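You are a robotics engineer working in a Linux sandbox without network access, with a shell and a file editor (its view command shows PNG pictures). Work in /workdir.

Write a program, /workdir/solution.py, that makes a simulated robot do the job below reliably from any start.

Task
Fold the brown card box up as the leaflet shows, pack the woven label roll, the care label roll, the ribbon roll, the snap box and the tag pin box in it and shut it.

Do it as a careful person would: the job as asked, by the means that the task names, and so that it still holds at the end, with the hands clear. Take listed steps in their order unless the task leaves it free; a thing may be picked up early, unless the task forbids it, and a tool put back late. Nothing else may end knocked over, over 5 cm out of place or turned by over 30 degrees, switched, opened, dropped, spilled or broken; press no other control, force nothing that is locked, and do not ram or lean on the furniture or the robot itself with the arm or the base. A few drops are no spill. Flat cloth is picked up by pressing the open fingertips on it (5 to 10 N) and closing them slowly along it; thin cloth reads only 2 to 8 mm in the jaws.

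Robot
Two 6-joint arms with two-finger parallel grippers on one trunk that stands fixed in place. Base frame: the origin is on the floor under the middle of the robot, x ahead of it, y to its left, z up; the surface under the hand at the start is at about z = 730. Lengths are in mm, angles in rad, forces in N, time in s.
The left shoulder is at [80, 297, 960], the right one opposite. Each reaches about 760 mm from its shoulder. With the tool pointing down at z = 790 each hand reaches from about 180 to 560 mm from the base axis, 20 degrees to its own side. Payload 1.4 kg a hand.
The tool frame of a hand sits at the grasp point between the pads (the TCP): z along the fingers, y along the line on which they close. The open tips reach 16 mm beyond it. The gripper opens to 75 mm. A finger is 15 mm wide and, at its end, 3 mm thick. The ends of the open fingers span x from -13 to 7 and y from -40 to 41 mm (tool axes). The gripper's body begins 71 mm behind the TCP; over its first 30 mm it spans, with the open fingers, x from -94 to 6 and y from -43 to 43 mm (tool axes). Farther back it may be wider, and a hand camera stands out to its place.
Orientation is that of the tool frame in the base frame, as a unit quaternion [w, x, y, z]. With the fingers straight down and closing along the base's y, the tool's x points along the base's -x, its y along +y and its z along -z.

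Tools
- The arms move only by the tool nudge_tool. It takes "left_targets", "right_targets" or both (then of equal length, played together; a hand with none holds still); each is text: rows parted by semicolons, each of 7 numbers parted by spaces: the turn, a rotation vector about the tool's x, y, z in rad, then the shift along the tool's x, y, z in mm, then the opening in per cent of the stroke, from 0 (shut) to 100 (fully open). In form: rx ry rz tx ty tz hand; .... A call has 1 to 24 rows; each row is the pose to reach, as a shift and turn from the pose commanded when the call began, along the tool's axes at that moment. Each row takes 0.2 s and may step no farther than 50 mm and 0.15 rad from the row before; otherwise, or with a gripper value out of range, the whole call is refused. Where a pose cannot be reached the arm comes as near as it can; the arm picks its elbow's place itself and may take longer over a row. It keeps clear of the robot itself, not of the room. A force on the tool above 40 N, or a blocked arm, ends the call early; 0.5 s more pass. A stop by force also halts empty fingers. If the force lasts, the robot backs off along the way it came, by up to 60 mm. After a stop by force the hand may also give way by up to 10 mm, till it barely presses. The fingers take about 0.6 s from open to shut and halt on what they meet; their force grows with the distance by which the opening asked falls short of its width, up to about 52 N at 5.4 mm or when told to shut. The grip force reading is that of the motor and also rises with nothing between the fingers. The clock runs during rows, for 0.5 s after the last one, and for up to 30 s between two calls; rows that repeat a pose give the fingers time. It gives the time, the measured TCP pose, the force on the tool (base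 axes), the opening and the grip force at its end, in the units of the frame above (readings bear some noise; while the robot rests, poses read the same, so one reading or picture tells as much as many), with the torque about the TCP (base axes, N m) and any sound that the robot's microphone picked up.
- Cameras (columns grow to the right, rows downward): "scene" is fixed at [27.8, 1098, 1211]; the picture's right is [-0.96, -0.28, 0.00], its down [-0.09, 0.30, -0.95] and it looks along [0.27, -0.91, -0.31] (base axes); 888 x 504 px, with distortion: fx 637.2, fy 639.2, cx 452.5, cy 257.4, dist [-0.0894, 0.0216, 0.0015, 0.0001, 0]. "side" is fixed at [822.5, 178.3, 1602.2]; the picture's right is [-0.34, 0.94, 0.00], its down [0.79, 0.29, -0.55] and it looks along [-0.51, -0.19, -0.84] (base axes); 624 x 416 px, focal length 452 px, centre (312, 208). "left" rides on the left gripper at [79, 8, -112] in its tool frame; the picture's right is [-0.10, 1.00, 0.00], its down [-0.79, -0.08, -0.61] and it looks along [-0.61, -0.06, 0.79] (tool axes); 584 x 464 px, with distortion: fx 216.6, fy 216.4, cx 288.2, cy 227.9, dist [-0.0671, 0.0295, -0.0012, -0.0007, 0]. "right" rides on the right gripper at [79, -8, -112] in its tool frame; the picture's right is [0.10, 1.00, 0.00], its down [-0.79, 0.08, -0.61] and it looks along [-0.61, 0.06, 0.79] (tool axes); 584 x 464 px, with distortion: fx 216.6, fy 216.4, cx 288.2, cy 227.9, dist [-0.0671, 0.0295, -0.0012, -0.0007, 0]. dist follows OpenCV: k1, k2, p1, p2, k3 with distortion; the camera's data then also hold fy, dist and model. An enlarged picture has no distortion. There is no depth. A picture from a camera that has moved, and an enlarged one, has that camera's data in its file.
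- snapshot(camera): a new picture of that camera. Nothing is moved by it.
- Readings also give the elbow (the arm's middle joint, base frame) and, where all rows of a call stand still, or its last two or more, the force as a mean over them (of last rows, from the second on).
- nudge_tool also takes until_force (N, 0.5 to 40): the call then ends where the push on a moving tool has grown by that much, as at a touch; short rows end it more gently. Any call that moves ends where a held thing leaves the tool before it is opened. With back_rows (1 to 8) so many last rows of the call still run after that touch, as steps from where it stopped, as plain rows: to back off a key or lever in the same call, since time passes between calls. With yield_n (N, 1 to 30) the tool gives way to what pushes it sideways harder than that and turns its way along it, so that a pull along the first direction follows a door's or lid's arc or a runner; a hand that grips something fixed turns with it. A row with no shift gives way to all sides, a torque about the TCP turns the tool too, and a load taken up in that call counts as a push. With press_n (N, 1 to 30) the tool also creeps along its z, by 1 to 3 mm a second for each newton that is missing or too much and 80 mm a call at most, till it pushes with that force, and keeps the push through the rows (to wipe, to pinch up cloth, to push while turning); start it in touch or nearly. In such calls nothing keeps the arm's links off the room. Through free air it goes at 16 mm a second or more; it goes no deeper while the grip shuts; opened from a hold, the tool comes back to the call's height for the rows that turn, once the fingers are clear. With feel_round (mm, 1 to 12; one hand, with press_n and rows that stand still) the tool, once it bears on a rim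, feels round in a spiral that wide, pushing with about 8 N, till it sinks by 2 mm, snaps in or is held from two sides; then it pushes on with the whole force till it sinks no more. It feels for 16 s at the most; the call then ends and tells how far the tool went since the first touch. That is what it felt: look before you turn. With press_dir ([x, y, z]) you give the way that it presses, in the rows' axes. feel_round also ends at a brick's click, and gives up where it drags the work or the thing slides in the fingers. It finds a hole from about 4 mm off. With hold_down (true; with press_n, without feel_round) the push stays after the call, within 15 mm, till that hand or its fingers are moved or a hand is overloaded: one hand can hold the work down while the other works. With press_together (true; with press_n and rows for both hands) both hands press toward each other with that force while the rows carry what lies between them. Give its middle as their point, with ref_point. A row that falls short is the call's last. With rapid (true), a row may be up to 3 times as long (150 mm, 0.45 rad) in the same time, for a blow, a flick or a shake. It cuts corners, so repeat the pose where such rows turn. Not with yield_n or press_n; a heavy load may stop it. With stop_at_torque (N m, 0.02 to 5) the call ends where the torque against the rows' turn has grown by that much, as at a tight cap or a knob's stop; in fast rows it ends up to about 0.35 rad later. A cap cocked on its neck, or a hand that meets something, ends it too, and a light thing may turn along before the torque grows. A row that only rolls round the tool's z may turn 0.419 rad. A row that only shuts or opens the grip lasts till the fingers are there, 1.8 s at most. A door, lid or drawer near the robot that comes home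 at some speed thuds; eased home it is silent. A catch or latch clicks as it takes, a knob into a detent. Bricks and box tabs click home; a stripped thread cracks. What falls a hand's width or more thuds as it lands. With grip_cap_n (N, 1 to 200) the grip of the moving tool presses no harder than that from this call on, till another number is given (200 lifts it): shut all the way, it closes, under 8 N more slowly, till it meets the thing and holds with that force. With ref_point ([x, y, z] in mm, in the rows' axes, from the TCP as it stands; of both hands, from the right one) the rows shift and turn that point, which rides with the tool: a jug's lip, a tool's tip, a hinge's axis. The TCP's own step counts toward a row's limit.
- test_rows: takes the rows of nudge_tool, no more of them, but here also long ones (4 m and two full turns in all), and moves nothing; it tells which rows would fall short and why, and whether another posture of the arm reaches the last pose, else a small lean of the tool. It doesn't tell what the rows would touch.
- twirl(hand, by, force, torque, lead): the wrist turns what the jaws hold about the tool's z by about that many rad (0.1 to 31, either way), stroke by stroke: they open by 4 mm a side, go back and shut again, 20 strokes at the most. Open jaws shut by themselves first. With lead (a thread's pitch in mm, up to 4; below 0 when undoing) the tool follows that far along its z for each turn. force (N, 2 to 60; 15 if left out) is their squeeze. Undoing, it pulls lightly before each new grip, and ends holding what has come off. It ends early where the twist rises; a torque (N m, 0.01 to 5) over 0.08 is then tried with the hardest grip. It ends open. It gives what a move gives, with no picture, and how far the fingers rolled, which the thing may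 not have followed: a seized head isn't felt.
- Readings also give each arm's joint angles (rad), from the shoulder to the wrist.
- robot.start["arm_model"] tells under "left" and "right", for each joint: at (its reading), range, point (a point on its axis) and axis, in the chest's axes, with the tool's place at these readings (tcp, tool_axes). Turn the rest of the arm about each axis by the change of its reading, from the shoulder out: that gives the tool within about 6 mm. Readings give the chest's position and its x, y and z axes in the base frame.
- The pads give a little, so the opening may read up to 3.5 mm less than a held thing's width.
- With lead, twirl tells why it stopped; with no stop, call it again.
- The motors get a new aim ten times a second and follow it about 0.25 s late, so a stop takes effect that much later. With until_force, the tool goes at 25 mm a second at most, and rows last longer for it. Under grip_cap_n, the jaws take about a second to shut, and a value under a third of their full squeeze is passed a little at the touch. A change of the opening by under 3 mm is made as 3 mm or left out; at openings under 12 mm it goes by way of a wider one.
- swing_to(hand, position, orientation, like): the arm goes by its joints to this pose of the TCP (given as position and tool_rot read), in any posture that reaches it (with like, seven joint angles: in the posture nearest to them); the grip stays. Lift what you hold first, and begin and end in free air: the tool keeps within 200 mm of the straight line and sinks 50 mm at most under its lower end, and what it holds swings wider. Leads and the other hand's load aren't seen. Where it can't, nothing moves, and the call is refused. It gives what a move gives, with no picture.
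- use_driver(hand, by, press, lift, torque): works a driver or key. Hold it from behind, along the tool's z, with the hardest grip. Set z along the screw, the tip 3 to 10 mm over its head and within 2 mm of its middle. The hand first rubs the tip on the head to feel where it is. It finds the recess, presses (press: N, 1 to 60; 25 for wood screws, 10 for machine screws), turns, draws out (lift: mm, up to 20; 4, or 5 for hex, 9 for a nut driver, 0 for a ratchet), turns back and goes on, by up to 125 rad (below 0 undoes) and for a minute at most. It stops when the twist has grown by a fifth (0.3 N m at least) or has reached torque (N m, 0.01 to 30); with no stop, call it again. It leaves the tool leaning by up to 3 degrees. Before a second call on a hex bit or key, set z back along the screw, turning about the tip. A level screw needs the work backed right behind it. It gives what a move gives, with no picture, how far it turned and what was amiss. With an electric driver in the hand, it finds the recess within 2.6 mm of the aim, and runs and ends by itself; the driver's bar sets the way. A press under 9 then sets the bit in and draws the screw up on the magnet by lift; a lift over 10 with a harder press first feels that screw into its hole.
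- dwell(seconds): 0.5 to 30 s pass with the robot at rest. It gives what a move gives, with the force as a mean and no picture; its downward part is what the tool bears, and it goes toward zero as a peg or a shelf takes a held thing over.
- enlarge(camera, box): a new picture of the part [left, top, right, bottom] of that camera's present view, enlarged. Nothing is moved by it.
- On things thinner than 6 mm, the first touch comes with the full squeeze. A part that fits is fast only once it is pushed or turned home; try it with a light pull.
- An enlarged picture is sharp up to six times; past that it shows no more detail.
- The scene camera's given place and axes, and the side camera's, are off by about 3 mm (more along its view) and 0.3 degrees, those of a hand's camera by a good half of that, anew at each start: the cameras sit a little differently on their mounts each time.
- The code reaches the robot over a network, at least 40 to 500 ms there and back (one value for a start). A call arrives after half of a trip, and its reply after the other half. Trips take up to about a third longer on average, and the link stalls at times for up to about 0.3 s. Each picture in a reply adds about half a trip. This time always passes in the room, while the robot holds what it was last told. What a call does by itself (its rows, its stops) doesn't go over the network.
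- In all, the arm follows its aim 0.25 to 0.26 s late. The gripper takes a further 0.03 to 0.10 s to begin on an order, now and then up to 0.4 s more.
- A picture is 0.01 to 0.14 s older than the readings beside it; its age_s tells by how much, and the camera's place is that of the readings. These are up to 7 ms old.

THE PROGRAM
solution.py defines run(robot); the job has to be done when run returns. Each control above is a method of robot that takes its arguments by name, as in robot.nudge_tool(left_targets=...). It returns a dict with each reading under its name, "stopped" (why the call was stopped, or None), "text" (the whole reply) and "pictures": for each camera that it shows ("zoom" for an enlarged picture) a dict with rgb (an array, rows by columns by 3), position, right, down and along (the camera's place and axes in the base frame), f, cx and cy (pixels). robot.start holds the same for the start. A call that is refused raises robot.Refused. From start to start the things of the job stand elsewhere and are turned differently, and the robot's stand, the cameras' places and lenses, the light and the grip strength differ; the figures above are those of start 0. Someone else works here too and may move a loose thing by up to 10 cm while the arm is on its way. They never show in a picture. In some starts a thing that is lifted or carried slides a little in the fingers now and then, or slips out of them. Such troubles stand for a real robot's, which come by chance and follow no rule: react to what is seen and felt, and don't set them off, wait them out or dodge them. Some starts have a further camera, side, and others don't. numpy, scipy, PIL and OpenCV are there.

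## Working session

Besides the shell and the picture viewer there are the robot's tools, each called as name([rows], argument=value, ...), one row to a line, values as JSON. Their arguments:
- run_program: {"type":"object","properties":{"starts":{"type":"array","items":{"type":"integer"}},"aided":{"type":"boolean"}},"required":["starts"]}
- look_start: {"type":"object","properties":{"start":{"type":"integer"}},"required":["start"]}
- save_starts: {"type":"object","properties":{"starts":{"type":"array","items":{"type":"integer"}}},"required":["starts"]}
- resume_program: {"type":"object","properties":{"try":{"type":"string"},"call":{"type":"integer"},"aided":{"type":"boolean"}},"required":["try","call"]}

Start 0 reads:
t: 0.0
left_position: [305.0, 253.9, 1020.5]
left_tool_rot: [0.001, 0.002, 1.0, 0.005]
left_contact_force: [0.1, 0.7, -0.7]
left_ft_torque: [0.02, -0.01, 0.01]
left_gripper_width: 75.0
left_grip_force: 0.0
left_joint angles: [0.164, 0.087, 0.0, 1.573, 1.48, 1.581, 0.161]
left_elbow: [102.0, 293.2, 1223.1]
right_position: [290.0, -412.3, 937.0]
right_tool_rot: [-0.011, 0.008, 1.0, 0.0]
right_contact_force: [-0.4, 0.2, 0.3]
right_ft_torque: [-0.03, -0.03, 0.03]
right_gripper_width: 75.0
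right_grip_force: 0.0
right_joint angles: [-0.386, 0.126, 0.0, 1.866, 1.169, 1.58, -0.37]
right_elbow: [109.1, -320.1, 1222.0]
chest position: [0.0, 0.0, 960.1]
chest axes: [[1.0, 0.0, 0.0], [0.0, 1.0, 0.0], [0.0, 0.0, 1.0]]
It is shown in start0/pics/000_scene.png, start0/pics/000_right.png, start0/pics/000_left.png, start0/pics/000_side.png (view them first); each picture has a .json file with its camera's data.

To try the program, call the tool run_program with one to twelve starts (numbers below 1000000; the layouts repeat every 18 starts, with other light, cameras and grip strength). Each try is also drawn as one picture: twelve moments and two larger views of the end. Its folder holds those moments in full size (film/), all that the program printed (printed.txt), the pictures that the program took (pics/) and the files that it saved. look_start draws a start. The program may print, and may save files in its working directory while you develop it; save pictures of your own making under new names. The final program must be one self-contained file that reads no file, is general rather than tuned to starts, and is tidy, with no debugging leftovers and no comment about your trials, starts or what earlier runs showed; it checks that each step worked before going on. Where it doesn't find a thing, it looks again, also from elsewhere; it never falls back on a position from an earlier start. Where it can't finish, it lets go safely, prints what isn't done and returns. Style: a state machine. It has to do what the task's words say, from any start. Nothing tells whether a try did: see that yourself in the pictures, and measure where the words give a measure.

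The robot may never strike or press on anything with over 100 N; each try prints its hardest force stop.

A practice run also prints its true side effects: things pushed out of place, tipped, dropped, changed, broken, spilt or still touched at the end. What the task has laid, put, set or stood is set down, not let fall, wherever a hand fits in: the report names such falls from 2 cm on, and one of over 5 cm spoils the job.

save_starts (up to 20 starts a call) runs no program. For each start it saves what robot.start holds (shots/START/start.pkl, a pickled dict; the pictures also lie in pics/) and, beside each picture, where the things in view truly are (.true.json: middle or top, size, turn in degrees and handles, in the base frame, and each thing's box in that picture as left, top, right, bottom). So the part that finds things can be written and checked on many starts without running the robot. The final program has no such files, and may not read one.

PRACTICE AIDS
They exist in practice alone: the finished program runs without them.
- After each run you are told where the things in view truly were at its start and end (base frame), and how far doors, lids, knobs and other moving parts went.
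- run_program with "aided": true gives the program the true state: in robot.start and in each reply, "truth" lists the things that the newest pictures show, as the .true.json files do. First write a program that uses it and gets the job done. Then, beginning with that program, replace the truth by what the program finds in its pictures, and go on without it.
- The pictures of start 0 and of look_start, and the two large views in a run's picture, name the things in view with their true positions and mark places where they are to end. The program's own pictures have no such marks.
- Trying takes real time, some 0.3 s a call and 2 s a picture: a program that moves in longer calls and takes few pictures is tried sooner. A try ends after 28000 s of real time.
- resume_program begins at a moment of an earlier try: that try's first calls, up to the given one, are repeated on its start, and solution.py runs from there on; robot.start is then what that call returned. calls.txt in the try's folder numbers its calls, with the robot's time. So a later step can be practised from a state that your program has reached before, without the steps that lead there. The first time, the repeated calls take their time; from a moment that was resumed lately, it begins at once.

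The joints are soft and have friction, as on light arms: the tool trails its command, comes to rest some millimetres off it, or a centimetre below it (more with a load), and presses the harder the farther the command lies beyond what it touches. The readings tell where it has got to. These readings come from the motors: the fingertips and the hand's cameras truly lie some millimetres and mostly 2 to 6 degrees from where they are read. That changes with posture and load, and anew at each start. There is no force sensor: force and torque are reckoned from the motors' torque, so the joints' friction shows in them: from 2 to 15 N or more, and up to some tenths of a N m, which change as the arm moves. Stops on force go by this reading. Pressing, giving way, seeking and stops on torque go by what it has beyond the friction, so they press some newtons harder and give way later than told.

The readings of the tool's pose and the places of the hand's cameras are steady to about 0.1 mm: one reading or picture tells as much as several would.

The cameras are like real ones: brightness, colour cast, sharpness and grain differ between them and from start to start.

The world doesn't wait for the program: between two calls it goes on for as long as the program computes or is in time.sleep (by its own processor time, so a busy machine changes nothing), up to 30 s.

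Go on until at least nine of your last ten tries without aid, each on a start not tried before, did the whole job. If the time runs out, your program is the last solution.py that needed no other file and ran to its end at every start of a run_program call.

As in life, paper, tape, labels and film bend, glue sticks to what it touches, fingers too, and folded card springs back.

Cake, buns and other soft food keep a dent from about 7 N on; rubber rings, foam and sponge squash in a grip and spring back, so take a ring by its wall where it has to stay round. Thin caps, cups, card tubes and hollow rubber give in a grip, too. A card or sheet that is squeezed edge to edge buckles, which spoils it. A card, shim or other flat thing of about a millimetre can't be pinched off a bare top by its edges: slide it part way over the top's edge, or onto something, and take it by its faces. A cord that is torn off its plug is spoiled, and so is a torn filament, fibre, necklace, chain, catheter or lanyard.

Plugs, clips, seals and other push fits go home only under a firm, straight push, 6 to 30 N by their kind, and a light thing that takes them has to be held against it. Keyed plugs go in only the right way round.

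```bash
cd /workdir; ls -laR . | head -50; cat start0/pics/*.json; nproc; free -g
```

```text
.:
total 16
drwxr-xr-x  4 agent agent 4096 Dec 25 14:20 .
drwxr-xr-x 22 root  root  4096 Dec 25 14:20 ..
drwxr-xr-x  2 agent agent 4096 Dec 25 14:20 pics
drwxr-xr-x  3 agent agent 4096 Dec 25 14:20 start0

./pics:
total 8
drwxr-xr-x 2 agent agent 4096 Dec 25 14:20 .
drwxr-xr-x 4 agent agent 4096 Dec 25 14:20 ..

./start0:
total 12
drwxr-xr-x 3 agent agent 4096 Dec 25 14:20 .
drwxr-xr-x 4 agent agent 4096 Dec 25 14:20 ..
drwxr-xr-x 2 agent agent 4096 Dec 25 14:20 pics

./start0/pics:
total 1764
drwxr-xr-x 2 agent agent   4096 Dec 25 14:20 .
drwxr-xr-x 3 agent agent   4096 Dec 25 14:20 ..
-rw-r--r-- 1 agent agent    276 Jan  1  1970 000_left.json
-rw-r--r-- 1 agent agent 357495 Jan  1  1970 000_left.png
-rw-r--r-- 1 agent agent    277 Jan  1  1970 000_right.json
-rw-r--r-- 1 agent agent 395754 Jan  1  1970 000_right.png
-rw-r--r-- 1 agent agent    274 Jan  1  1970 000_scene.json
-rw-r--r-- 1 agent agent 575040 Jan  1  1970 000_scene.png
-rw-r--r-- 1 agent agent    196 Jan  1  1970 000_side.json
-rw-r--r-- 1 agent agent 445339 Jan  1  1970 000_side.png
{"position": [226.0, 260.8, 1132.4], "right": [0.1007, 0.9949, 0.0109], "down": [0.7843, -0.0862, 0.6144], "along": [0.6121, -0.0533, -0.789], "f": 216.6, "cx": 288.2, "cy": 227.9, "fy": 216.4, "dist": [-0.0671, 0.0295, -0.0012, -0.0007, 0], "model": "radial", "age_s": 0.023}{"position": [212.9, -419.7, 1051.8], "right": [-0.0826, 0.9966, 0.0027], "down": [0.8011, 0.0648, 0.5949], "along": [0.5926, 0.0512, -0.8038], "f": 216.6, "cx": 288.2, "cy": 227.9, "fy": 216.4, "dist": [-0.0671, 0.0295, -0.0012, -0.0007, 0], "model": "radial", "age_s": 0.014}{"position": [27.8, 1098.0, 1211.0], "right": [-0.959, -0.2833, 0.0], "down": [-0.0874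, 0.2957, -0.9513], "along": [0.2695, -0.9123, -0.3084], "f": 637.2, "cx": 452.5, "cy": 257.4, "fy": 639.2, "dist": [-0.0894, 0.0216, 0.0015, 0.0001, 0], "model": "radial", "age_s": 0.051}{"position": [822.5, 178.3, 1602.2], "right": [-0.3441, 0.9389, 0.0], "down": [0.7862, 0.2881, -0.5467], "along": [-0.5133, -0.1881, -0.8373], "f": 452.3, "cx": 312.0, "cy": 208.0, "age_s": 0.107}2
               total        used        free      shared  buff/cache   available
Mem:               3           0           3           0           0           3
Swap:              0           0           0
```

View /workdir/start0/pics/000_scene.png

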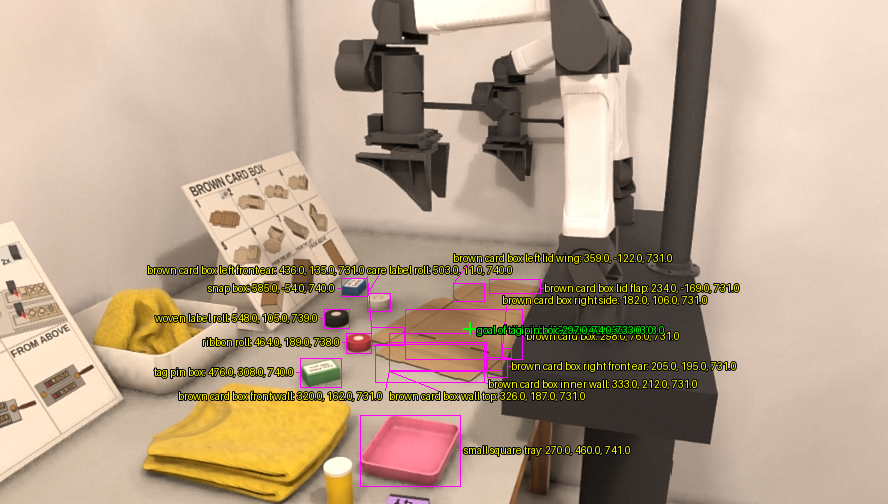

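View /workdir/start0/pics/000_right.png

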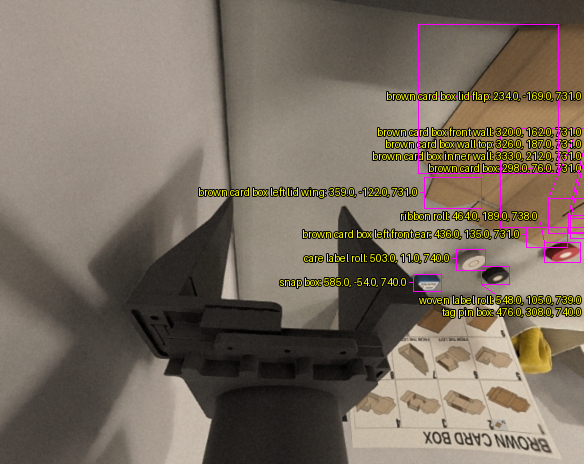

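View /workdir/start0/pics/000_left.png

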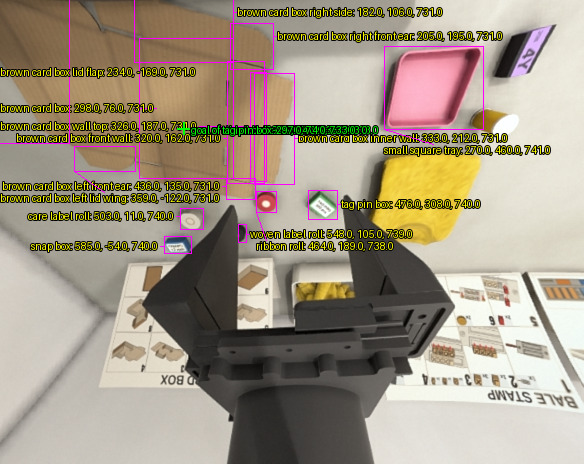

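View /workdir/start0/pics/000_side.png

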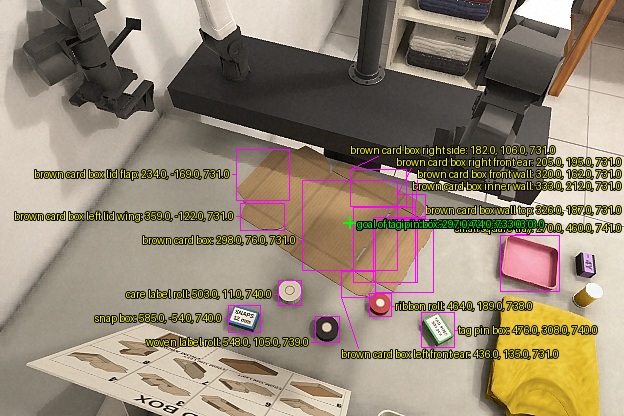

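save_starts(starts=[0,1,2,3,4,5,6,7,8,9,10,11,12,13,14,15,16,17])

```text
shots/0: start.pkl, pics/000_scene.true.json, pics/000_right.true.json, pics/000_left.true.json, pics/000_side.true.json
shots/1: start.pkl, pics/000_scene.true.json, pics/000_right.true.json, pics/000_left.true.json, pics/000_side.true.json
shots/2: start.pkl, pics/000_scene.true.json, pics/000_right.true.json, pics/000_left.true.json, pics/000_side.true.json
shots/3: start.pkl, pics/000_scene.true.json, pics/000_right.true.json, pics/000_left.true.json, pics/000_side.true.json
shots/4: start.pkl, pics/000_scene.true.json, pics/000_right.true.json, pics/000_left.true.json, pics/000_side.true.json
shots/5: start.pkl, pics/000_scene.true.json, pics/000_right.true.json, pics/000_left.true.json, pics/000_side.true.json
shots/6: start.pkl, pics/000_scene.true.json, pics/000_right.true.json, pics/000_left.true.json, pics/000_side.true.json
shots/7: start.pkl, pics/000_scene.true.json, pics/000_right.true.json, pics/000_left.true.json, pics/000_side.true.json
shots/8: start.pkl, pics/000_scene.true.json, pics/000_right.true.json, pics/000_left.true.json, pics/000_side.true.json
shots/9: start.pkl, pics/000_scene.true.json, pics/000_right.true.json, pics/000_left.true.json, pics/000_side.true.json
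shots/10: start.pkl, pics/000_scene.true.json, pics/000_right.true.json, pics/000_left.true.json, pics/000_side.true.json
shots/11: start.pkl, pics/000_scene.true.json, pics/000_right.true.json, pics/000_left.true.json, pics/000_side.true.json
shots/12: start.pkl, pics/000_scene.true.json, pics/000_right.true.json, pics/000_left.true.json, pics/000_side.true.json
shots/13: start.pkl, pics/000_scene.true.json, pics/000_right.true.json, pics/000_left.true.json, pics/000_side.true.json
shots/14: start.pkl, pics/000_scene.true.json, pics/000_right.true.json, pics/000_left.true.json, pics/000_side.true.json
shots/15: start.pkl, pics/000_scene.true.json, pics/000_right.true.json, pics/000_left.true.json, pics/000_side.true.json
shots/16: start.pkl, pics/000_scene.true.json, pics/000_right.true.json, pics/000_left.true.json, pics/000_side.true.json
shots/17: start.pkl, pics/000_scene.true.json, pics/000_right.true.json, pics/000_left.true.json, pics/000_side.true.json
```

```bash
cd /workdir; ls shots/0 shots/0/pics; cat shots/0/pics/000_side.true.json; python3 -c "
import pickle
d=pickle.load(open('shots/0/start.pkl','rb'))
for k,v in d.items():
    if k=='pictures':
        for c,p in v.items(): print(c,{a:(b if a!='rgb' else b.shape) for a,b in p.items()})
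    else: print(k,':',v)
"; python3 --version; pip list 2>/dev/null
```

```text
shots/0:
pics
start.pkl

shots/0/pics:
000_left.json
000_left.png
000_left.true.json
000_right.json
000_right.png
000_right.true.json
000_scene.json
000_scene.png
000_scene.true.json
000_side.json
000_side.png
000_side.true.json
{"time_s": 0.0, "things": [{"name": "brown card box", "centre": [298.0, 76.0, 731.0], "size": [193.0, 133.0, 3.0], "yaw": 165.0, "tilt": 0, "foot_top_z": [730.0, 733.0], "box": [302, 180, 397, 270]}, {"name": "woven label roll", "centre": [548.0, 105.0, 739.0], "size": [46.0, 46.0, 18.0], "yaw": 156.0, "tilt": 0, "foot_top_z": [730.0, 748.0], "box": [315, 316, 339, 342]}, {"name": "brown card box inside", "top": [297.0, 74.0, 733.0], "size": [166.0, 96.0], "yaw": 165.0}, {"name": "care label roll", "centre": [503.0, 11.0, 740.0], "size": [46.0, 46.0, 20.0], "yaw": -30.0, "tilt": 0, "foot_top_z": [730.0, 750.0], "box": [278, 280, 301, 305]}, {"name": "ribbon roll", "centre": [464.0, 189.0, 738.0], "size": [42.0, 42.0, 17.0], "yaw": -179.0, "tilt": 0, "foot_top_z": [730.0, 747.0], "box": [369, 293, 391, 316]}, {"name": "snap box", "centre": [585.0, -54.0, 740.0], "size": [52.0, 36.0, 20.0], "yaw": 93.0, "tilt": 0, "foot_top_z": [730.0, 750.0], "box": [228, 305, 260, 332]}, {"name": "tag pin box", "centre": [476.0, 308.0, 740.0], "size": [52.0, 36.0, 20.0], "yaw": 46.0, "tilt": 0, "foot_top_z": [730.0, 750.0], "box": [421, 312, 454, 347]}, {"name": "brown card box inner wall", "centre": [333.0, 212.0, 731.0], "handles": [[336.0, 226.0, 731.0]], "moves": "turns", "axis": [0.97, -0.25, 0.0], "pivot": [327.0, 190.0, 731.0], "now": 0.0, "shut_open": [90.0, 0.0], "box": [375, 219, 433, 292]}, {"name": "brown card box wall top", "centre": [326.0, 187.0, 731.0], "moves": "turns",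 "axis": [0.97, -0.25, 0.0], "pivot": [326.0, 184.0, 731.0], "now": -0.0, "shut_open": [90.0, 0.0], "box": [373, 217, 417, 282]}, {"name": "brown card box front wall", "centre": [320.0, 162.0, 731.0], "moves": "turns", "axis": [0.97, -0.25, 0.0], "pivot": [314.0, 140.0, 731.0], "now": -0.0, "shut_open": [90.0, 0.0], "box": [353, 207, 415, 282]}, {"name": "brown card box right front ear", "centre": [205.0, 195.0, 731.0], "handles": [[215.0, 215.0, 731.0]], "moves": "turns", "axis": [0.97, -0.25, 0.0], "pivot": [198.0, 167.0, 731.0], "now": -0.0, "shut_open": [90.0, 0.0], "box": [397, 194, 425, 218]}, {"name": "brown card box lid flap", "centre": [234.0, -169.0, 731.0], "handles": [[231.0, -179.0, 731.0]], "moves": "turns", "axis": [-0.97, 0.25, 0.0], "pivot": [239.0, -151.0, 731.0], "now": 0.0, "shut_open": [90.0, 0.0], "box": [236, 149, 289, 200]}, {"name": "brown card box left front ear", "centre": [436.0, 135.0, 731.0], "handles": [[432.0, 159.0, 731.0]], "moves": "turns", "axis": [0.97, -0.25, 0.0], "pivot": [429.0, 107.0, 731.0], "now": -0.0, "shut_open": [90.0, 0.0], "box": [341, 271, 375, 297]}, {"name": "brown card box right side", "centre": [182.0, 106.0, 731.0], "moves": "turns", "axis": [0.25, 0.97, 0.0], "pivot": [204.0, 100.0, 731.0], "now": 0.0, "shut_open": [90.0, 0.0], "box": [350, 169, 406, 206]}, {"name": "small square tray", "centre": [270.0, 460.0, 741.0], "size": [110.0, 100.0, 22.0], "yaw": -90.0, "tilt": 0, "foot_top_z": [730.0, 752.0], "box": [500, 235, 559, 291]}, {"name": "brown card box left lid wing", "centre": [359.0, -122.0, 731.0], "handles": [[368.0, -135.0, 731.0]], "moves": "turns", "axis": [-0.25, -0.97, 0.0], "pivot": [343.0, -115.0, 731.0], "now": 0.0, "shut_open": [90.0, 0.0], "box": [240, 203, 284, 230]}]}stopped : None
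text : t: 0.0
left_position: [305.0, 253.9, 1020.5]
left_tool_rot: [0.001, 0.002, 1.0, 0.005]
left_contact_force: [0.1, 0.7, -0.7]
left_ft_torque: [0.02, -0.01, 0.01]
left_gripper_width: 75.0
left_grip_force: 0.0
left_joint angles: [0.164, 0.087, 0.0, 1.573, 1.48, 1.581, 0.161]
left_elbow: [102.0, 293.2, 1223.1]
right_position: [290.0, -412.3, 937.0]
right_tool_rot: [-0.011, 0.008, 1.0, 0.0]
right_contact_force: [-0.4, 0.2, 0.3]
right_ft_torque: [-0.03, -0.03, 0.03]
right_gripper_width: 75.0
right_grip_force: 0.0
right_joint angles: [-0.386, 0.126, 0.0, 1.866, 1.169, 1.58, -0.37]
right_elbow: [109.1, -320.1, 1222.0]
chest position: [0.0, 0.0, 960.1]
chest axes: [[1.0, 0.0, 0.0], [0.0, 1.0, 0.0], [0.0, 0.0, 1.0]]
t : 0.0
left_position : [305.0, 253.9, 1020.5]
left_tool_rot : [0.001, 0.002, 1.0, 0.005]
left_contact_force : [0.1, 0.7, -0.7]
left_ft_torque : [0.02, -0.01, 0.01]
left_gripper_width : 75.0
left_grip_force : 0.0
left_joint angles : [0.164, 0.087, 0.0, 1.573, 1.48, 1.581, 0.161]
left_elbow : [102.0, 293.2, 1223.1]
right_position : [290.0, -412.3, 937.0]
right_tool_rot : [-0.011, 0.008, 1.0, 0.0]
right_contact_force : [-0.4, 0.2, 0.3]
right_ft_torque : [-0.03, -0.03, 0.03]
right_gripper_width : 75.0
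right_grip_force : 0.0
right_joint angles : [-0.386, 0.126, 0.0, 1.866, 1.169, 1.58, -0.37]
right_elbow : [109.1, -320.1, 1222.0]
chest position : [0.0, 0.0, 960.1]
chest axes : [[1.0, 0.0, 0.0], [0.0, 1.0, 0.0], [0.0, 0.0, 1.0]]
scene {'position': array([  27.8, 1098. , 1211. ]), 'right': array([-0.959 , -0.2833,  0.    ]), 'down': array([-0.0874,  0.2957, -0.9513]), 'along': array([ 0.2695, -0.9123, -0.3084]), 'f': 637.2, 'cx': 452.5, 'cy': 257.4, 'fy': 639.2, 'dist': array([-0.0894,  0.0216,  0.0015,  0.0001,  0.    ]), 'model': 'radial', 'age_s': 0.051, 'rgb': (504, 888, 3)}
right {'position': array([ 212.9, -419.7, 1051.8]), 'right': array([-0.0826,  0.9966,  0.0027]), 'down': array([0.8011, 0.0648, 0.5949]), 'along': array([ 0.5926,  0.0512, -0.8038]), 'f': 216.6, 'cx': 288.2, 'cy': 227.9, 'fy': 216.4, 'dist': array([-0.0671,  0.0295, -0.0012, -0.0007,  0.    ]), 'model': 'radial', 'age_s': 0.014, 'rgb': (464, 584, 3)}
left {'position': array([ 226. ,  260.8, 1132.4]), 'right': array([0.1007, 0.9949, 0.0109]), 'down': array([ 0.7843, -0.0862,  0.6144]), 'along': array([ 0.6121, -0.0533, -0.789 ]), 'f': 216.6, 'cx': 288.2, 'cy': 227.9, 'fy': 216.4, 'dist': array([-0.0671,  0.0295, -0.0012, -0.0007,  0.    ]), 'model': 'radial', 'age_s': 0.023, 'rgb': (464, 584, 3)}
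side {'position': array([ 822.5,  178.3, 1602.2]), 'right': array([-0.3441,  0.9389,  0.    ]), 'down': array([ 0.7862,  0.2881, -0.5467]), 'along': array([-0.5133, -0.1881, -0.8373]), 'f': 452.3, 'cx': 312.0, 'cy': 208.0, 'age_s': 0.107, 'rgb': (416, 624, 3)}
arm_model : {'left': {'at': [0.16476, 0.08744, 0.0, 1.57289, 1.48056, 1.58144, 0.16057], 'range': [[-2.58309, 3.01942], [-1.53589, 2.05949], [0.0, 0.0], [0.03491, 3.05433], [-1.53589, 1.53589], [0.03491, 3.10669], [-2.05949, 2.05949]], 'point': [[60.0, 300.0, -40.9], [79.7, 296.7, 0.0], [79.7, 296.7, 0.0], [102.4, 292.9, 263.0], [348.5, 252.0, 300.9], [387.5, 245.6, 226.9], [348.6, 252.4, 191.6]], 'axis': [[0.0, 0.0, -1.0], [0.164, 0.9865, 0.0], [0.0, 0.0, 0.0], [0.164, 0.9865, 0.0], [0.164, 0.9865, 0.0], [0.9865, -0.164, 0.0008], [-0.0026, -0.0103, 0.9999]], 'slides': [False, False, False, False, False, False, False], 'tcp': [304.9, 253.9, 60.5], 'tool_axes': [[-1.0, 0.0042, -0.0025], [0.0042, 0.9999, 0.0103], [0.0026, 0.0103, -0.9999]]}, 'right': {'at': [-0.38624, 0.12654, 0.0, 1.86628, 1.17007, 1.579, -0.37018], 'range': [[-2.58309, 3.01942], [-1.53589, 2.05949], [0.0, 0.0], [0.03491, 3.05433], [-1.53589, 1.53589], [0.03491, 3.10669], [-2.05949, 2.05949]], 'point': [[60.0, -300.0, -40.9], [78.5, -307.5, 0.0], [78.5, -307.5, 0.0], [109.4, -320.1, 261.9], [339.2, -413.5, 216.3], [374.3, -427.8, 141.5], [336.9, -412.9, 107.0]], 'axis': [[0.0, 0.0, 1.0], [0.3767, 0.9263, 0.0], [0.0, 0.0, 0.0], [0.3767, 0.9263, 0.0], [0.3767, 0.9263, 0.0], [-0.9261, 0.3767, 0.0212], [-0.0227, 0.0005, -0.9997]], 'slides': [False, False, False, False, False, False, False], 'tcp': [290.0, -412.2, -22.9], 'tool_axes': [[-0.9996, 0.0159, 0.0227], [0.0159, 0.9999, 0.0001], [-0.0227, 0.0005, -0.9997]]}}
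Python 3.13.15
```

```bash
cd /workdir; python3 -c "
import numpy, scipy, cv2, PIL; print(numpy.__version__, scipy.__version__, cv2.__version__, PIL.__version__)
try:
    import matplotlib; print('mpl')
except Exception as e: print(e)
"; cat > /tmp/a.py <<'E'
import json,glob,pickle
for s in range(18):
    T={}
    for f in glob.glob(f'shots/{s}/pics/*.true.json'):
        for t in json.load(open(f))['things']: T[t['name']]=t
    d=pickle.load(open(f'shots/{s}/start.pkl','rb'))
    print('---',s,list(d['pictures']),d['left_position'],d['right_position'],d['chest position'], d['pictures']['scene']['position'])
    for n,t in T.items():
        if 'size' in t: print('  ',n,t.get('centre',t.get('top')),t['size'],t['yaw'])
E
python3 /tmp/a.py
```

```text
2.3.5 1.16.1 4.12.0 12.3.0
No module named 'matplotlib'
--- 0 ['scene', 'right', 'left', 'side'] [305.0, 253.9, 1020.5] [290.0, -412.3, 937.0] [0.0, 0.0, 960.1] [  27.8 1098.  1211. ]
   brown card box [298.0, 76.0, 731.0] [193.0, 133.0, 3.0] 165.0
   woven label roll [548.0, 105.0, 739.0] [46.0, 46.0, 18.0] 156.0
   brown card box inside [297.0, 74.0, 733.0] [166.0, 96.0] 165.0
   care label roll [503.0, 11.0, 740.0] [46.0, 46.0, 20.0] -30.0
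   ribbon roll [464.0, 189.0, 738.0] [42.0, 42.0, 17.0] -179.0
   snap box [585.0, -54.0, 740.0] [52.0, 36.0, 20.0] 93.0
   tag pin box [476.0, 308.0, 740.0] [52.0, 36.0, 20.0] 46.0
   small square tray [270.0, 460.0, 741.0] [110.0, 100.0, 22.0] -90.0
--- 1 ['scene', 'right', 'left', 'side'] [291.9, 270.8, 998.6] [268.9, -39.9, 985.3] [0.0, -0.1, 959.9] [ 198.7  869.1 1205. ]
   brown card box [360.0, 204.0, 731.0] [193.0, 133.0, 3.0] 172.0
   woven label roll [483.0, -118.0, 739.0] [46.0, 46.0, 18.0] -84.0
   brown card box inside [359.0, 202.0, 733.0] [166.0, 96.0] 172.0
   care label roll [565.0, -11.0, 740.0] [46.0, 46.0, 20.0] 88.0
   ribbon roll [514.0, 71.0, 738.0] [42.0, 42.0, 17.0] -3.0
   snap box [567.0, 251.0, 740.0] [52.0, 36.0, 20.0] -143.0
   tag pin box [640.0, 373.0, 740.0] [52.0, 36.0, 20.0] 1.0
--- 2 ['scene', 'right', 'left', 'side'] [293.5, 159.0, 1016.8] [317.6, -91.7, 940.5] [-0.1, -0.0, 959.9] [ -79.6 1139.6 1207.5]
   brown card box [383.0, 56.0, 731.0] [193.0, 133.0, 3.0] 179.0
   woven label roll [649.0, -163.0, 739.0] [46.0, 46.0, 18.0] -44.0
   brown card box inside [383.0, 54.0, 733.0] [166.0, 96.0] 179.0
   care label roll [672.0, -25.0, 740.0] [46.0, 46.0, 20.0] 43.0
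   ribbon roll [595.0, 93.0, 738.0] [42.0, 42.0, 17.0] 7.0
   snap box [587.0, 339.0, 740.0] [52.0, 36.0, 20.0] -136.0
   tag pin box [645.0, 163.0, 740.0] [52.0, 36.0, 20.0] 81.0
--- 3 ['scene', 'right', 'left', 'side'] [281.1, 439.6, 1003.3] [332.0, -212.6, 939.7] [-0.1, -0.2, 960.0] [ 279.9  894.6 1103.9]
   brown card box [426.0, -85.0, 731.0] [193.0, 133.0, 3.0] 166.0
   woven label roll [621.0, -258.0, 739.0] [46.0, 46.0, 18.0] 13.0
   brown card box inside [426.0, -86.0, 733.0] [166.0, 96.0] 166.0
   care label roll [639.0, -140.0, 740.0] [46.0, 46.0, 20.0] 100.0
   ribbon roll [678.0, 53.0, 738.0] [42.0, 42.0, 17.0] -177.0
   snap box [488.0, 138.0, 740.0] [52.0, 36.0, 20.0] -102.0
   tag pin box [638.0, -40.0, 740.0] [52.0, 36.0, 20.0] -68.0
   spare label bundle [335.0, 472.0, 742.0] [28.0, 45.0, 24.0] -84.0
   thread reel [415.0, 470.0, 757.0] [31.0, 31.0, 55.0] 90.0
--- 4 ['scene', 'right', 'left', 'side'] [365.3, 153.2, 941.0] [262.6, -463.4, 937.6] [-0.2, -0.0, 960.0] [  13.8  973.1 1414.6]
   brown card box [379.0, 28.0, 731.0] [193.0, 133.0, 3.0] 177.0
   woven label roll [491.0, -284.0, 739.0] [46.0, 46.0, 18.0] 12.0
   brown card box inside [379.0, 26.0, 733.0] [166.0, 96.0] 177.0
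   care label roll [602.0, -163.0, 740.0] [46.0, 46.0, 20.0] -83.0
   ribbon roll [576.0, 24.0, 738.0] [42.0, 42.0, 17.0] -171.0
   snap box [693.0, 242.0, 740.0] [52.0, 36.0, 20.0] 122.0
   tag pin box [600.0, 123.0, 740.0] [52.0, 36.0, 20.0] -125.0
--- 5 ['scene', 'right', 'left', 'side'] [325.3, 228.5, 1005.6] [270.5, -42.7, 939.0] [-0.1, -0.1, 959.9] [ -30.3  708.3 1220.8]
   brown card box [327.0, 156.0, 731.0] [193.0, 133.0, 3.0] 165.0
   woven label roll [448.0, -174.0, 739.0] [46.0, 46.0, 18.0] -93.0
   brown card box inside [327.0, 154.0, 733.0] [166.0, 96.0] 165.0
   care label roll [504.0, -13.0, 740.0] [46.0, 46.0, 20.0] 75.0
   ribbon roll [549.0, 77.0, 738.0] [42.0, 42.0, 17.0] 100.0
   snap box [524.0, 168.0, 740.0] [52.0, 36.0, 20.0] 53.0
   tag pin box [537.0, 280.0, 740.0] [52.0, 36.0, 20.0] 174.0
--- 6 ['scene', 'right', 'left', 'side'] [306.7, 137.0, 1007.6] [309.1, -120.5, 987.1] [-0.1, 0.1, 960.0] [  14.3  727.  1192.2]
   brown card box [326.0, 84.0, 731.0] [193.0, 133.0, 3.0] 149.0
   woven label roll [503.0, -228.0, 739.0] [46.0, 46.0, 18.0] -2.0
   brown card box inside [325.0, 82.0, 733.0] [166.0, 96.0] 149.0
   care label roll [425.0, -132.0, 740.0] [46.0, 46.0, 20.0] 92.0
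   ribbon roll [533.0, -12.0, 738.0] [42.0, 42.0, 17.0] 151.0
   snap box [551.0, 72.0, 740.0] [52.0, 36.0, 20.0] 71.0
   tag pin box [546.0, 266.0, 740.0] [52.0, 36.0, 20.0] -179.0
--- 7 ['scene', 'right', 'left', 'side'] [314.4, 118.6, 939.6] [358.6, -161.8, 939.8] [-0.0, -0.1, 960.0] [  85.9  707.6 1058.7]
   brown card box [428.0, -28.0, 731.0] [193.0, 133.0, 3.0] -174.0
   woven label roll [641.0, 102.0, 739.0] [46.0, 46.0, 18.0] -88.0
   brown card box inside [428.0, -30.0, 733.0] [166.0, 96.0] -174.0
   care label roll [599.0, -294.0, 740.0] [46.0, 46.0, 20.0] 52.0
   ribbon roll [630.0, -89.0, 738.0] [42.0, 42.0, 17.0] 119.0
   snap box [524.0, 220.0, 740.0] [52.0, 36.0, 20.0] 90.0
   tag pin box [632.0, -18.0, 740.0] [52.0, 36.0, 20.0] 92.0
--- 8 ['scene', 'right', 'left', 'side'] [365.4, 327.1, 939.1] [264.8, -63.1, 1003.6] [0.0, -0.0, 960.1] [ 321.7  926.8 1084.1]
   brown card box [393.0, 201.0, 731.0] [193.0, 133.0, 3.0] 152.0
   woven label roll [548.0, -100.0, 739.0] [46.0, 46.0, 18.0] -9.0
   brown card box inside [392.0, 200.0, 733.0] [166.0, 96.0] 152.0
   care label roll [549.0, 33.0, 740.0] [46.0, 46.0, 20.0] 64.0
   ribbon roll [640.0, 119.0, 738.0] [42.0, 42.0, 17.0] -74.0
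   snap box [622.0, 363.0, 740.0] [52.0, 36.0, 20.0] -149.0
   tag pin box [557.0, 140.0, 740.0] [52.0, 36.0, 20.0] 65.0
   small square tray [320.0, 510.0, 741.0] [110.0, 100.0, 22.0] -90.0
--- 9 ['scene', 'right', 'left', 'side'] [323.1, 228.6, 1011.2] [270.1, -51.8, 980.3] [0.1, -0.1, 959.9] [ 283.9  831.4 1213.7]
   brown card box [417.0, 162.0, 731.0] [193.0, 133.0, 3.0] 155.0
   woven label roll [667.0, -96.0, 739.0] [46.0, 46.0, 18.0] -137.0
   brown card box inside [416.0, 160.0, 733.0] [166.0, 96.0] 155.0
   care label roll [659.0, 0.0, 740.0] [46.0, 46.0, 20.0] 82.0
   ribbon roll [518.0, -154.0, 738.0] [42.0, 42.0, 17.0] 57.0
   snap box [638.0, 89.0, 740.0] [52.0, 36.0, 20.0] 14.0
   tag pin box [667.0, 269.0, 740.0] [52.0, 36.0, 20.0] 68.0
--- 10 ['scene', 'right', 'left', 'side'] [359.9, 164.5, 940.9] [248.6, -477.0, 937.7] [-0.0, 0.1, 959.8] [  -1.3  952.7 1107.1]
   brown card box [418.0, -44.0, 731.0] [193.0, 133.0, 3.0] 176.0
   woven label roll [628.0, -319.0, 739.0] [46.0, 46.0, 18.0] -4.0
   brown card box inside [418.0, -46.0, 733.0] [166.0, 96.0] 176.0
   care label roll [598.0, -217.0, 740.0] [46.0, 46.0, 20.0] 139.0
   ribbon roll [644.0, 24.0, 738.0] [42.0, 42.0, 17.0] -57.0
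   snap box [565.0, 168.0, 740.0] [52.0, 36.0, 20.0] 119.0
   tag pin box [660.0, 167.0, 740.0] [52.0, 36.0, 20.0] 49.0
   small square tray [420.0, 360.0, 741.0] [110.0, 100.0, 22.0] -90.0
--- 11 ['scene', 'right', 'left', 'side'] [301.6, 147.6, 1004.0] [301.6, -141.0, 965.9] [0.2, 0.1, 960.0] [ 106.9  782.4 1099. ]
   brown card box [371.0, 11.0, 731.0] [193.0, 133.0, 3.0] -30.0
   woven label roll [589.0, -211.0, 739.0] [46.0, 46.0, 18.0] 108.0
   brown card box inside [372.0, 13.0, 733.0] [166.0, 96.0] -30.0
   care label roll [623.0, -112.0, 740.0] [46.0, 46.0, 20.0] -11.0
   ribbon roll [588.0, 33.0, 738.0] [42.0, 42.0, 17.0] -110.0
   snap box [656.0, 255.0, 740.0] [52.0, 36.0, 20.0] 94.0
   tag pin box [681.0, 131.0, 740.0] [52.0, 36.0, 20.0] -29.0
--- 12 ['scene', 'right', 'left', 'side'] [308.5, 129.4, 983.9] [386.3, -197.7, 939.5] [-0.0, -0.2, 960.0] [ 309.2  796.5 1028.3]
   brown card box [439.0, -25.0, 731.0] [193.0, 133.0, 3.0] -158.0
   woven label roll [709.0, -210.0, 739.0] [46.0, 46.0, 18.0] -125.0
   brown card box inside [440.0, -27.0, 733.0] [166.0, 96.0] -158.0
   care label roll [714.0, -290.0, 740.0] [46.0, 46.0, 20.0] -98.0
   ribbon roll [704.0, -82.0, 738.0] [42.0, 42.0, 17.0] 87.0
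   snap box [688.0, 78.0, 740.0] [52.0, 36.0, 20.0] -137.0
   tag pin box [585.0, 214.0, 740.0] [52.0, 36.0, 20.0] 155.0
--- 13 ['scene', 'right', 'left', 'side'] [295.1, 405.6, 958.8] [382.4, -283.6, 940.8] [-0.1, -0.1, 959.9] [ -37.6  770.5 1248.1]
   brown card box [278.0, -134.0, 731.0] [193.0, 133.0, 3.0] -155.0
   woven label roll [571.0, -136.0, 739.0] [46.0, 46.0, 18.0] 99.0
   brown card box inside [279.0, -135.0, 733.0] [166.0, 96.0] -155.0
   care label roll [538.0, -352.0, 740.0] [46.0, 46.0, 20.0] -56.0
   ribbon roll [423.0, 27.0, 738.0] [42.0, 42.0, 17.0] -85.0
   snap box [470.0, -67.0, 740.0] [52.0, 36.0, 20.0] -7.0
   tag pin box [499.0, 50.0, 740.0] [52.0, 36.0, 20.0] 158.0
   thread reel [315.0, 470.0, 757.0] [31.0, 31.0, 55.0] 90.0
   small square tray [270.0, 360.0, 741.0] [110.0, 100.0, 22.0] -90.0
   spare label bundle [235.0, 472.0, 742.0] [28.0, 45.0, 24.0] -84.0
--- 14 ['scene', 'right', 'left', 'side'] [319.6, 287.1, 1015.5] [267.6, -33.1, 940.5] [0.1, -0.0, 959.8] [-128.2  692.1 1200.2]
   brown card box [438.0, 231.0, 731.0] [193.0, 133.0, 3.0] 145.0
   woven label roll [520.0, -42.0, 739.0] [46.0, 46.0, 18.0] 133.0
   brown card box inside [437.0, 230.0, 733.0] [166.0, 96.0] 145.0
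   care label roll [673.0, -36.0, 740.0] [46.0, 46.0, 20.0] 174.0
   ribbon roll [642.0, 33.0, 738.0] [42.0, 42.0, 17.0] -100.0
   snap box [622.0, 107.0, 740.0] [52.0, 36.0, 20.0] -33.0
   tag pin box [629.0, 394.0, 740.0] [52.0, 36.0, 20.0] -8.0
--- 15 ['scene', 'right', 'left', 'side'] [312.1, 244.3, 964.0] [315.8, -100.6, 941.0] [0.0, -0.0, 960.1] [ 132.8  742.6 1093.7]
   brown card box [483.0, 127.0, 731.0] [193.0, 133.0, 3.0] 164.0
   woven label roll [568.0, -239.0, 739.0] [46.0, 46.0, 18.0] 81.0
   brown card box inside [482.0, 126.0, 733.0] [166.0, 96.0] 164.0
   care label roll [622.0, -61.0, 740.0] [46.0, 46.0, 20.0] 75.0
   ribbon roll [673.0, 123.0, 738.0] [42.0, 42.0, 17.0] 0.0
   snap box [687.0, 231.0, 740.0] [52.0, 36.0, 20.0] 176.0
   tag pin box [679.0, 311.0, 740.0] [52.0, 36.0, 20.0] 26.0
--- 16 ['scene', 'right', 'left', 'side'] [371.7, 449.3, 941.7] [214.5, -507.7, 937.9] [0.2, -0.0, 959.8] [ -16.8  784.6 1203.9]
   brown card box [380.0, -93.0, 731.0] [193.0, 133.0, 3.0] -159.0
   woven label roll [539.0, -385.0, 739.0] [46.0, 46.0, 18.0] 155.0
   brown card box inside [381.0, -94.0, 733.0] [166.0, 96.0] -159.0
   care label roll [660.0, -175.0, 740.0] [46.0, 46.0, 20.0] -3.0
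   ribbon roll [645.0, -274.0, 738.0] [42.0, 42.0, 17.0] 28.0
   snap box [578.0, -12.0, 740.0] [52.0, 36.0, 20.0] 2.0
   tag pin box [659.0, 33.0, 740.0] [52.0, 36.0, 20.0] -177.0
   thread reel [415.0, 420.0, 757.0] [31.0, 31.0, 55.0] 90.0
   spare label bundle [335.0, 422.0, 742.0] [28.0, 45.0, 24.0] -84.0
   small square tray [370.0, 310.0, 741.0] [110.0, 100.0, 22.0] -90.0
   folded yellow t-shirt [585.0, 354.0, 740.0] [189.0, 229.0, 21.0] -91.0
--- 17 ['scene', 'right', 'left', 'side'] [309.7, 247.2, 938.8] [294.6, -411.7, 935.7] [-0.2, 0.2, 959.9] [ 134.1  774.2 1128.6]
   brown card box [355.0, 145.0, 731.0] [193.0, 133.0, 3.0] 142.0
   woven label roll [613.0, -75.0, 739.0] [46.0, 46.0, 18.0] -128.0
   brown card box inside [354.0, 143.0, 733.0] [166.0, 96.0] 142.0
   care label roll [530.0, -44.0, 740.0] [46.0, 46.0, 20.0] -51.0
   ribbon roll [609.0, 67.0, 738.0] [42.0, 42.0, 17.0] 117.0
   snap box [645.0, 278.0, 740.0] [52.0, 36.0, 20.0] -101.0
   tag pin box [503.0, 312.0, 740.0] [52.0, 36.0, 20.0] -7.0
   small square tray [320.0, 460.0, 741.0] [110.0, 100.0, 22.0] -90.0
```

```bash
cd /workdir; mkdir -p v; cat > mont.py <<'E'
import sys,cv2,numpy as np
def mont(files,out,cols=3,scale=1.0,labels=None):
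    ims=[]
    for i,f in enumerate(files):
        im=cv2.imread(f) if isinstance(f,str) else f
        im=cv2.resize(im,None,fx=scale,fy=scale,interpolation=cv2.INTER_AREA if scale<1 else cv2.INTER_CUBIC)
        l=labels[i] if labels else (f[-28:] if isinstance(f,str) else str(i))
        cv2.putText(im,l,(4,14),cv2.FONT_HERSHEY_SIMPLEX,0.45,(0,0,0),3);cv2.putText(im,l,(4,14),cv2.FONT_HERSHEY_SIMPLEX,0.45,(0,255,255),1)
        ims.append(im)
    h=max(i.shape[0] for i in ims);w=max(i.shape[1] for i in ims)
    rows=(len(ims)+cols-1)//cols
    M=np.zeros((rows*h,cols*w,3),np.uint8)
    for k,im in enumerate(ims):
        M[(k//cols)*h:(k//cols)*h+im.shape[0],(k%cols)*w:(k%cols)*w+im.shape[1]]=im
    cv2.imwrite(out,M)
if __name__=='__main__':
    mont(sys.argv[4:],sys.argv[1],int(sys.argv[2]),float(sys.argv[3]))
E
python3 mont.py v/a.png 3 1 shots/{0..8}/pics/000_side.png; python3 mont.py v/b.png 3 1 shots/{9..17}/pics/000_side.png
```

```text
(no output)
```

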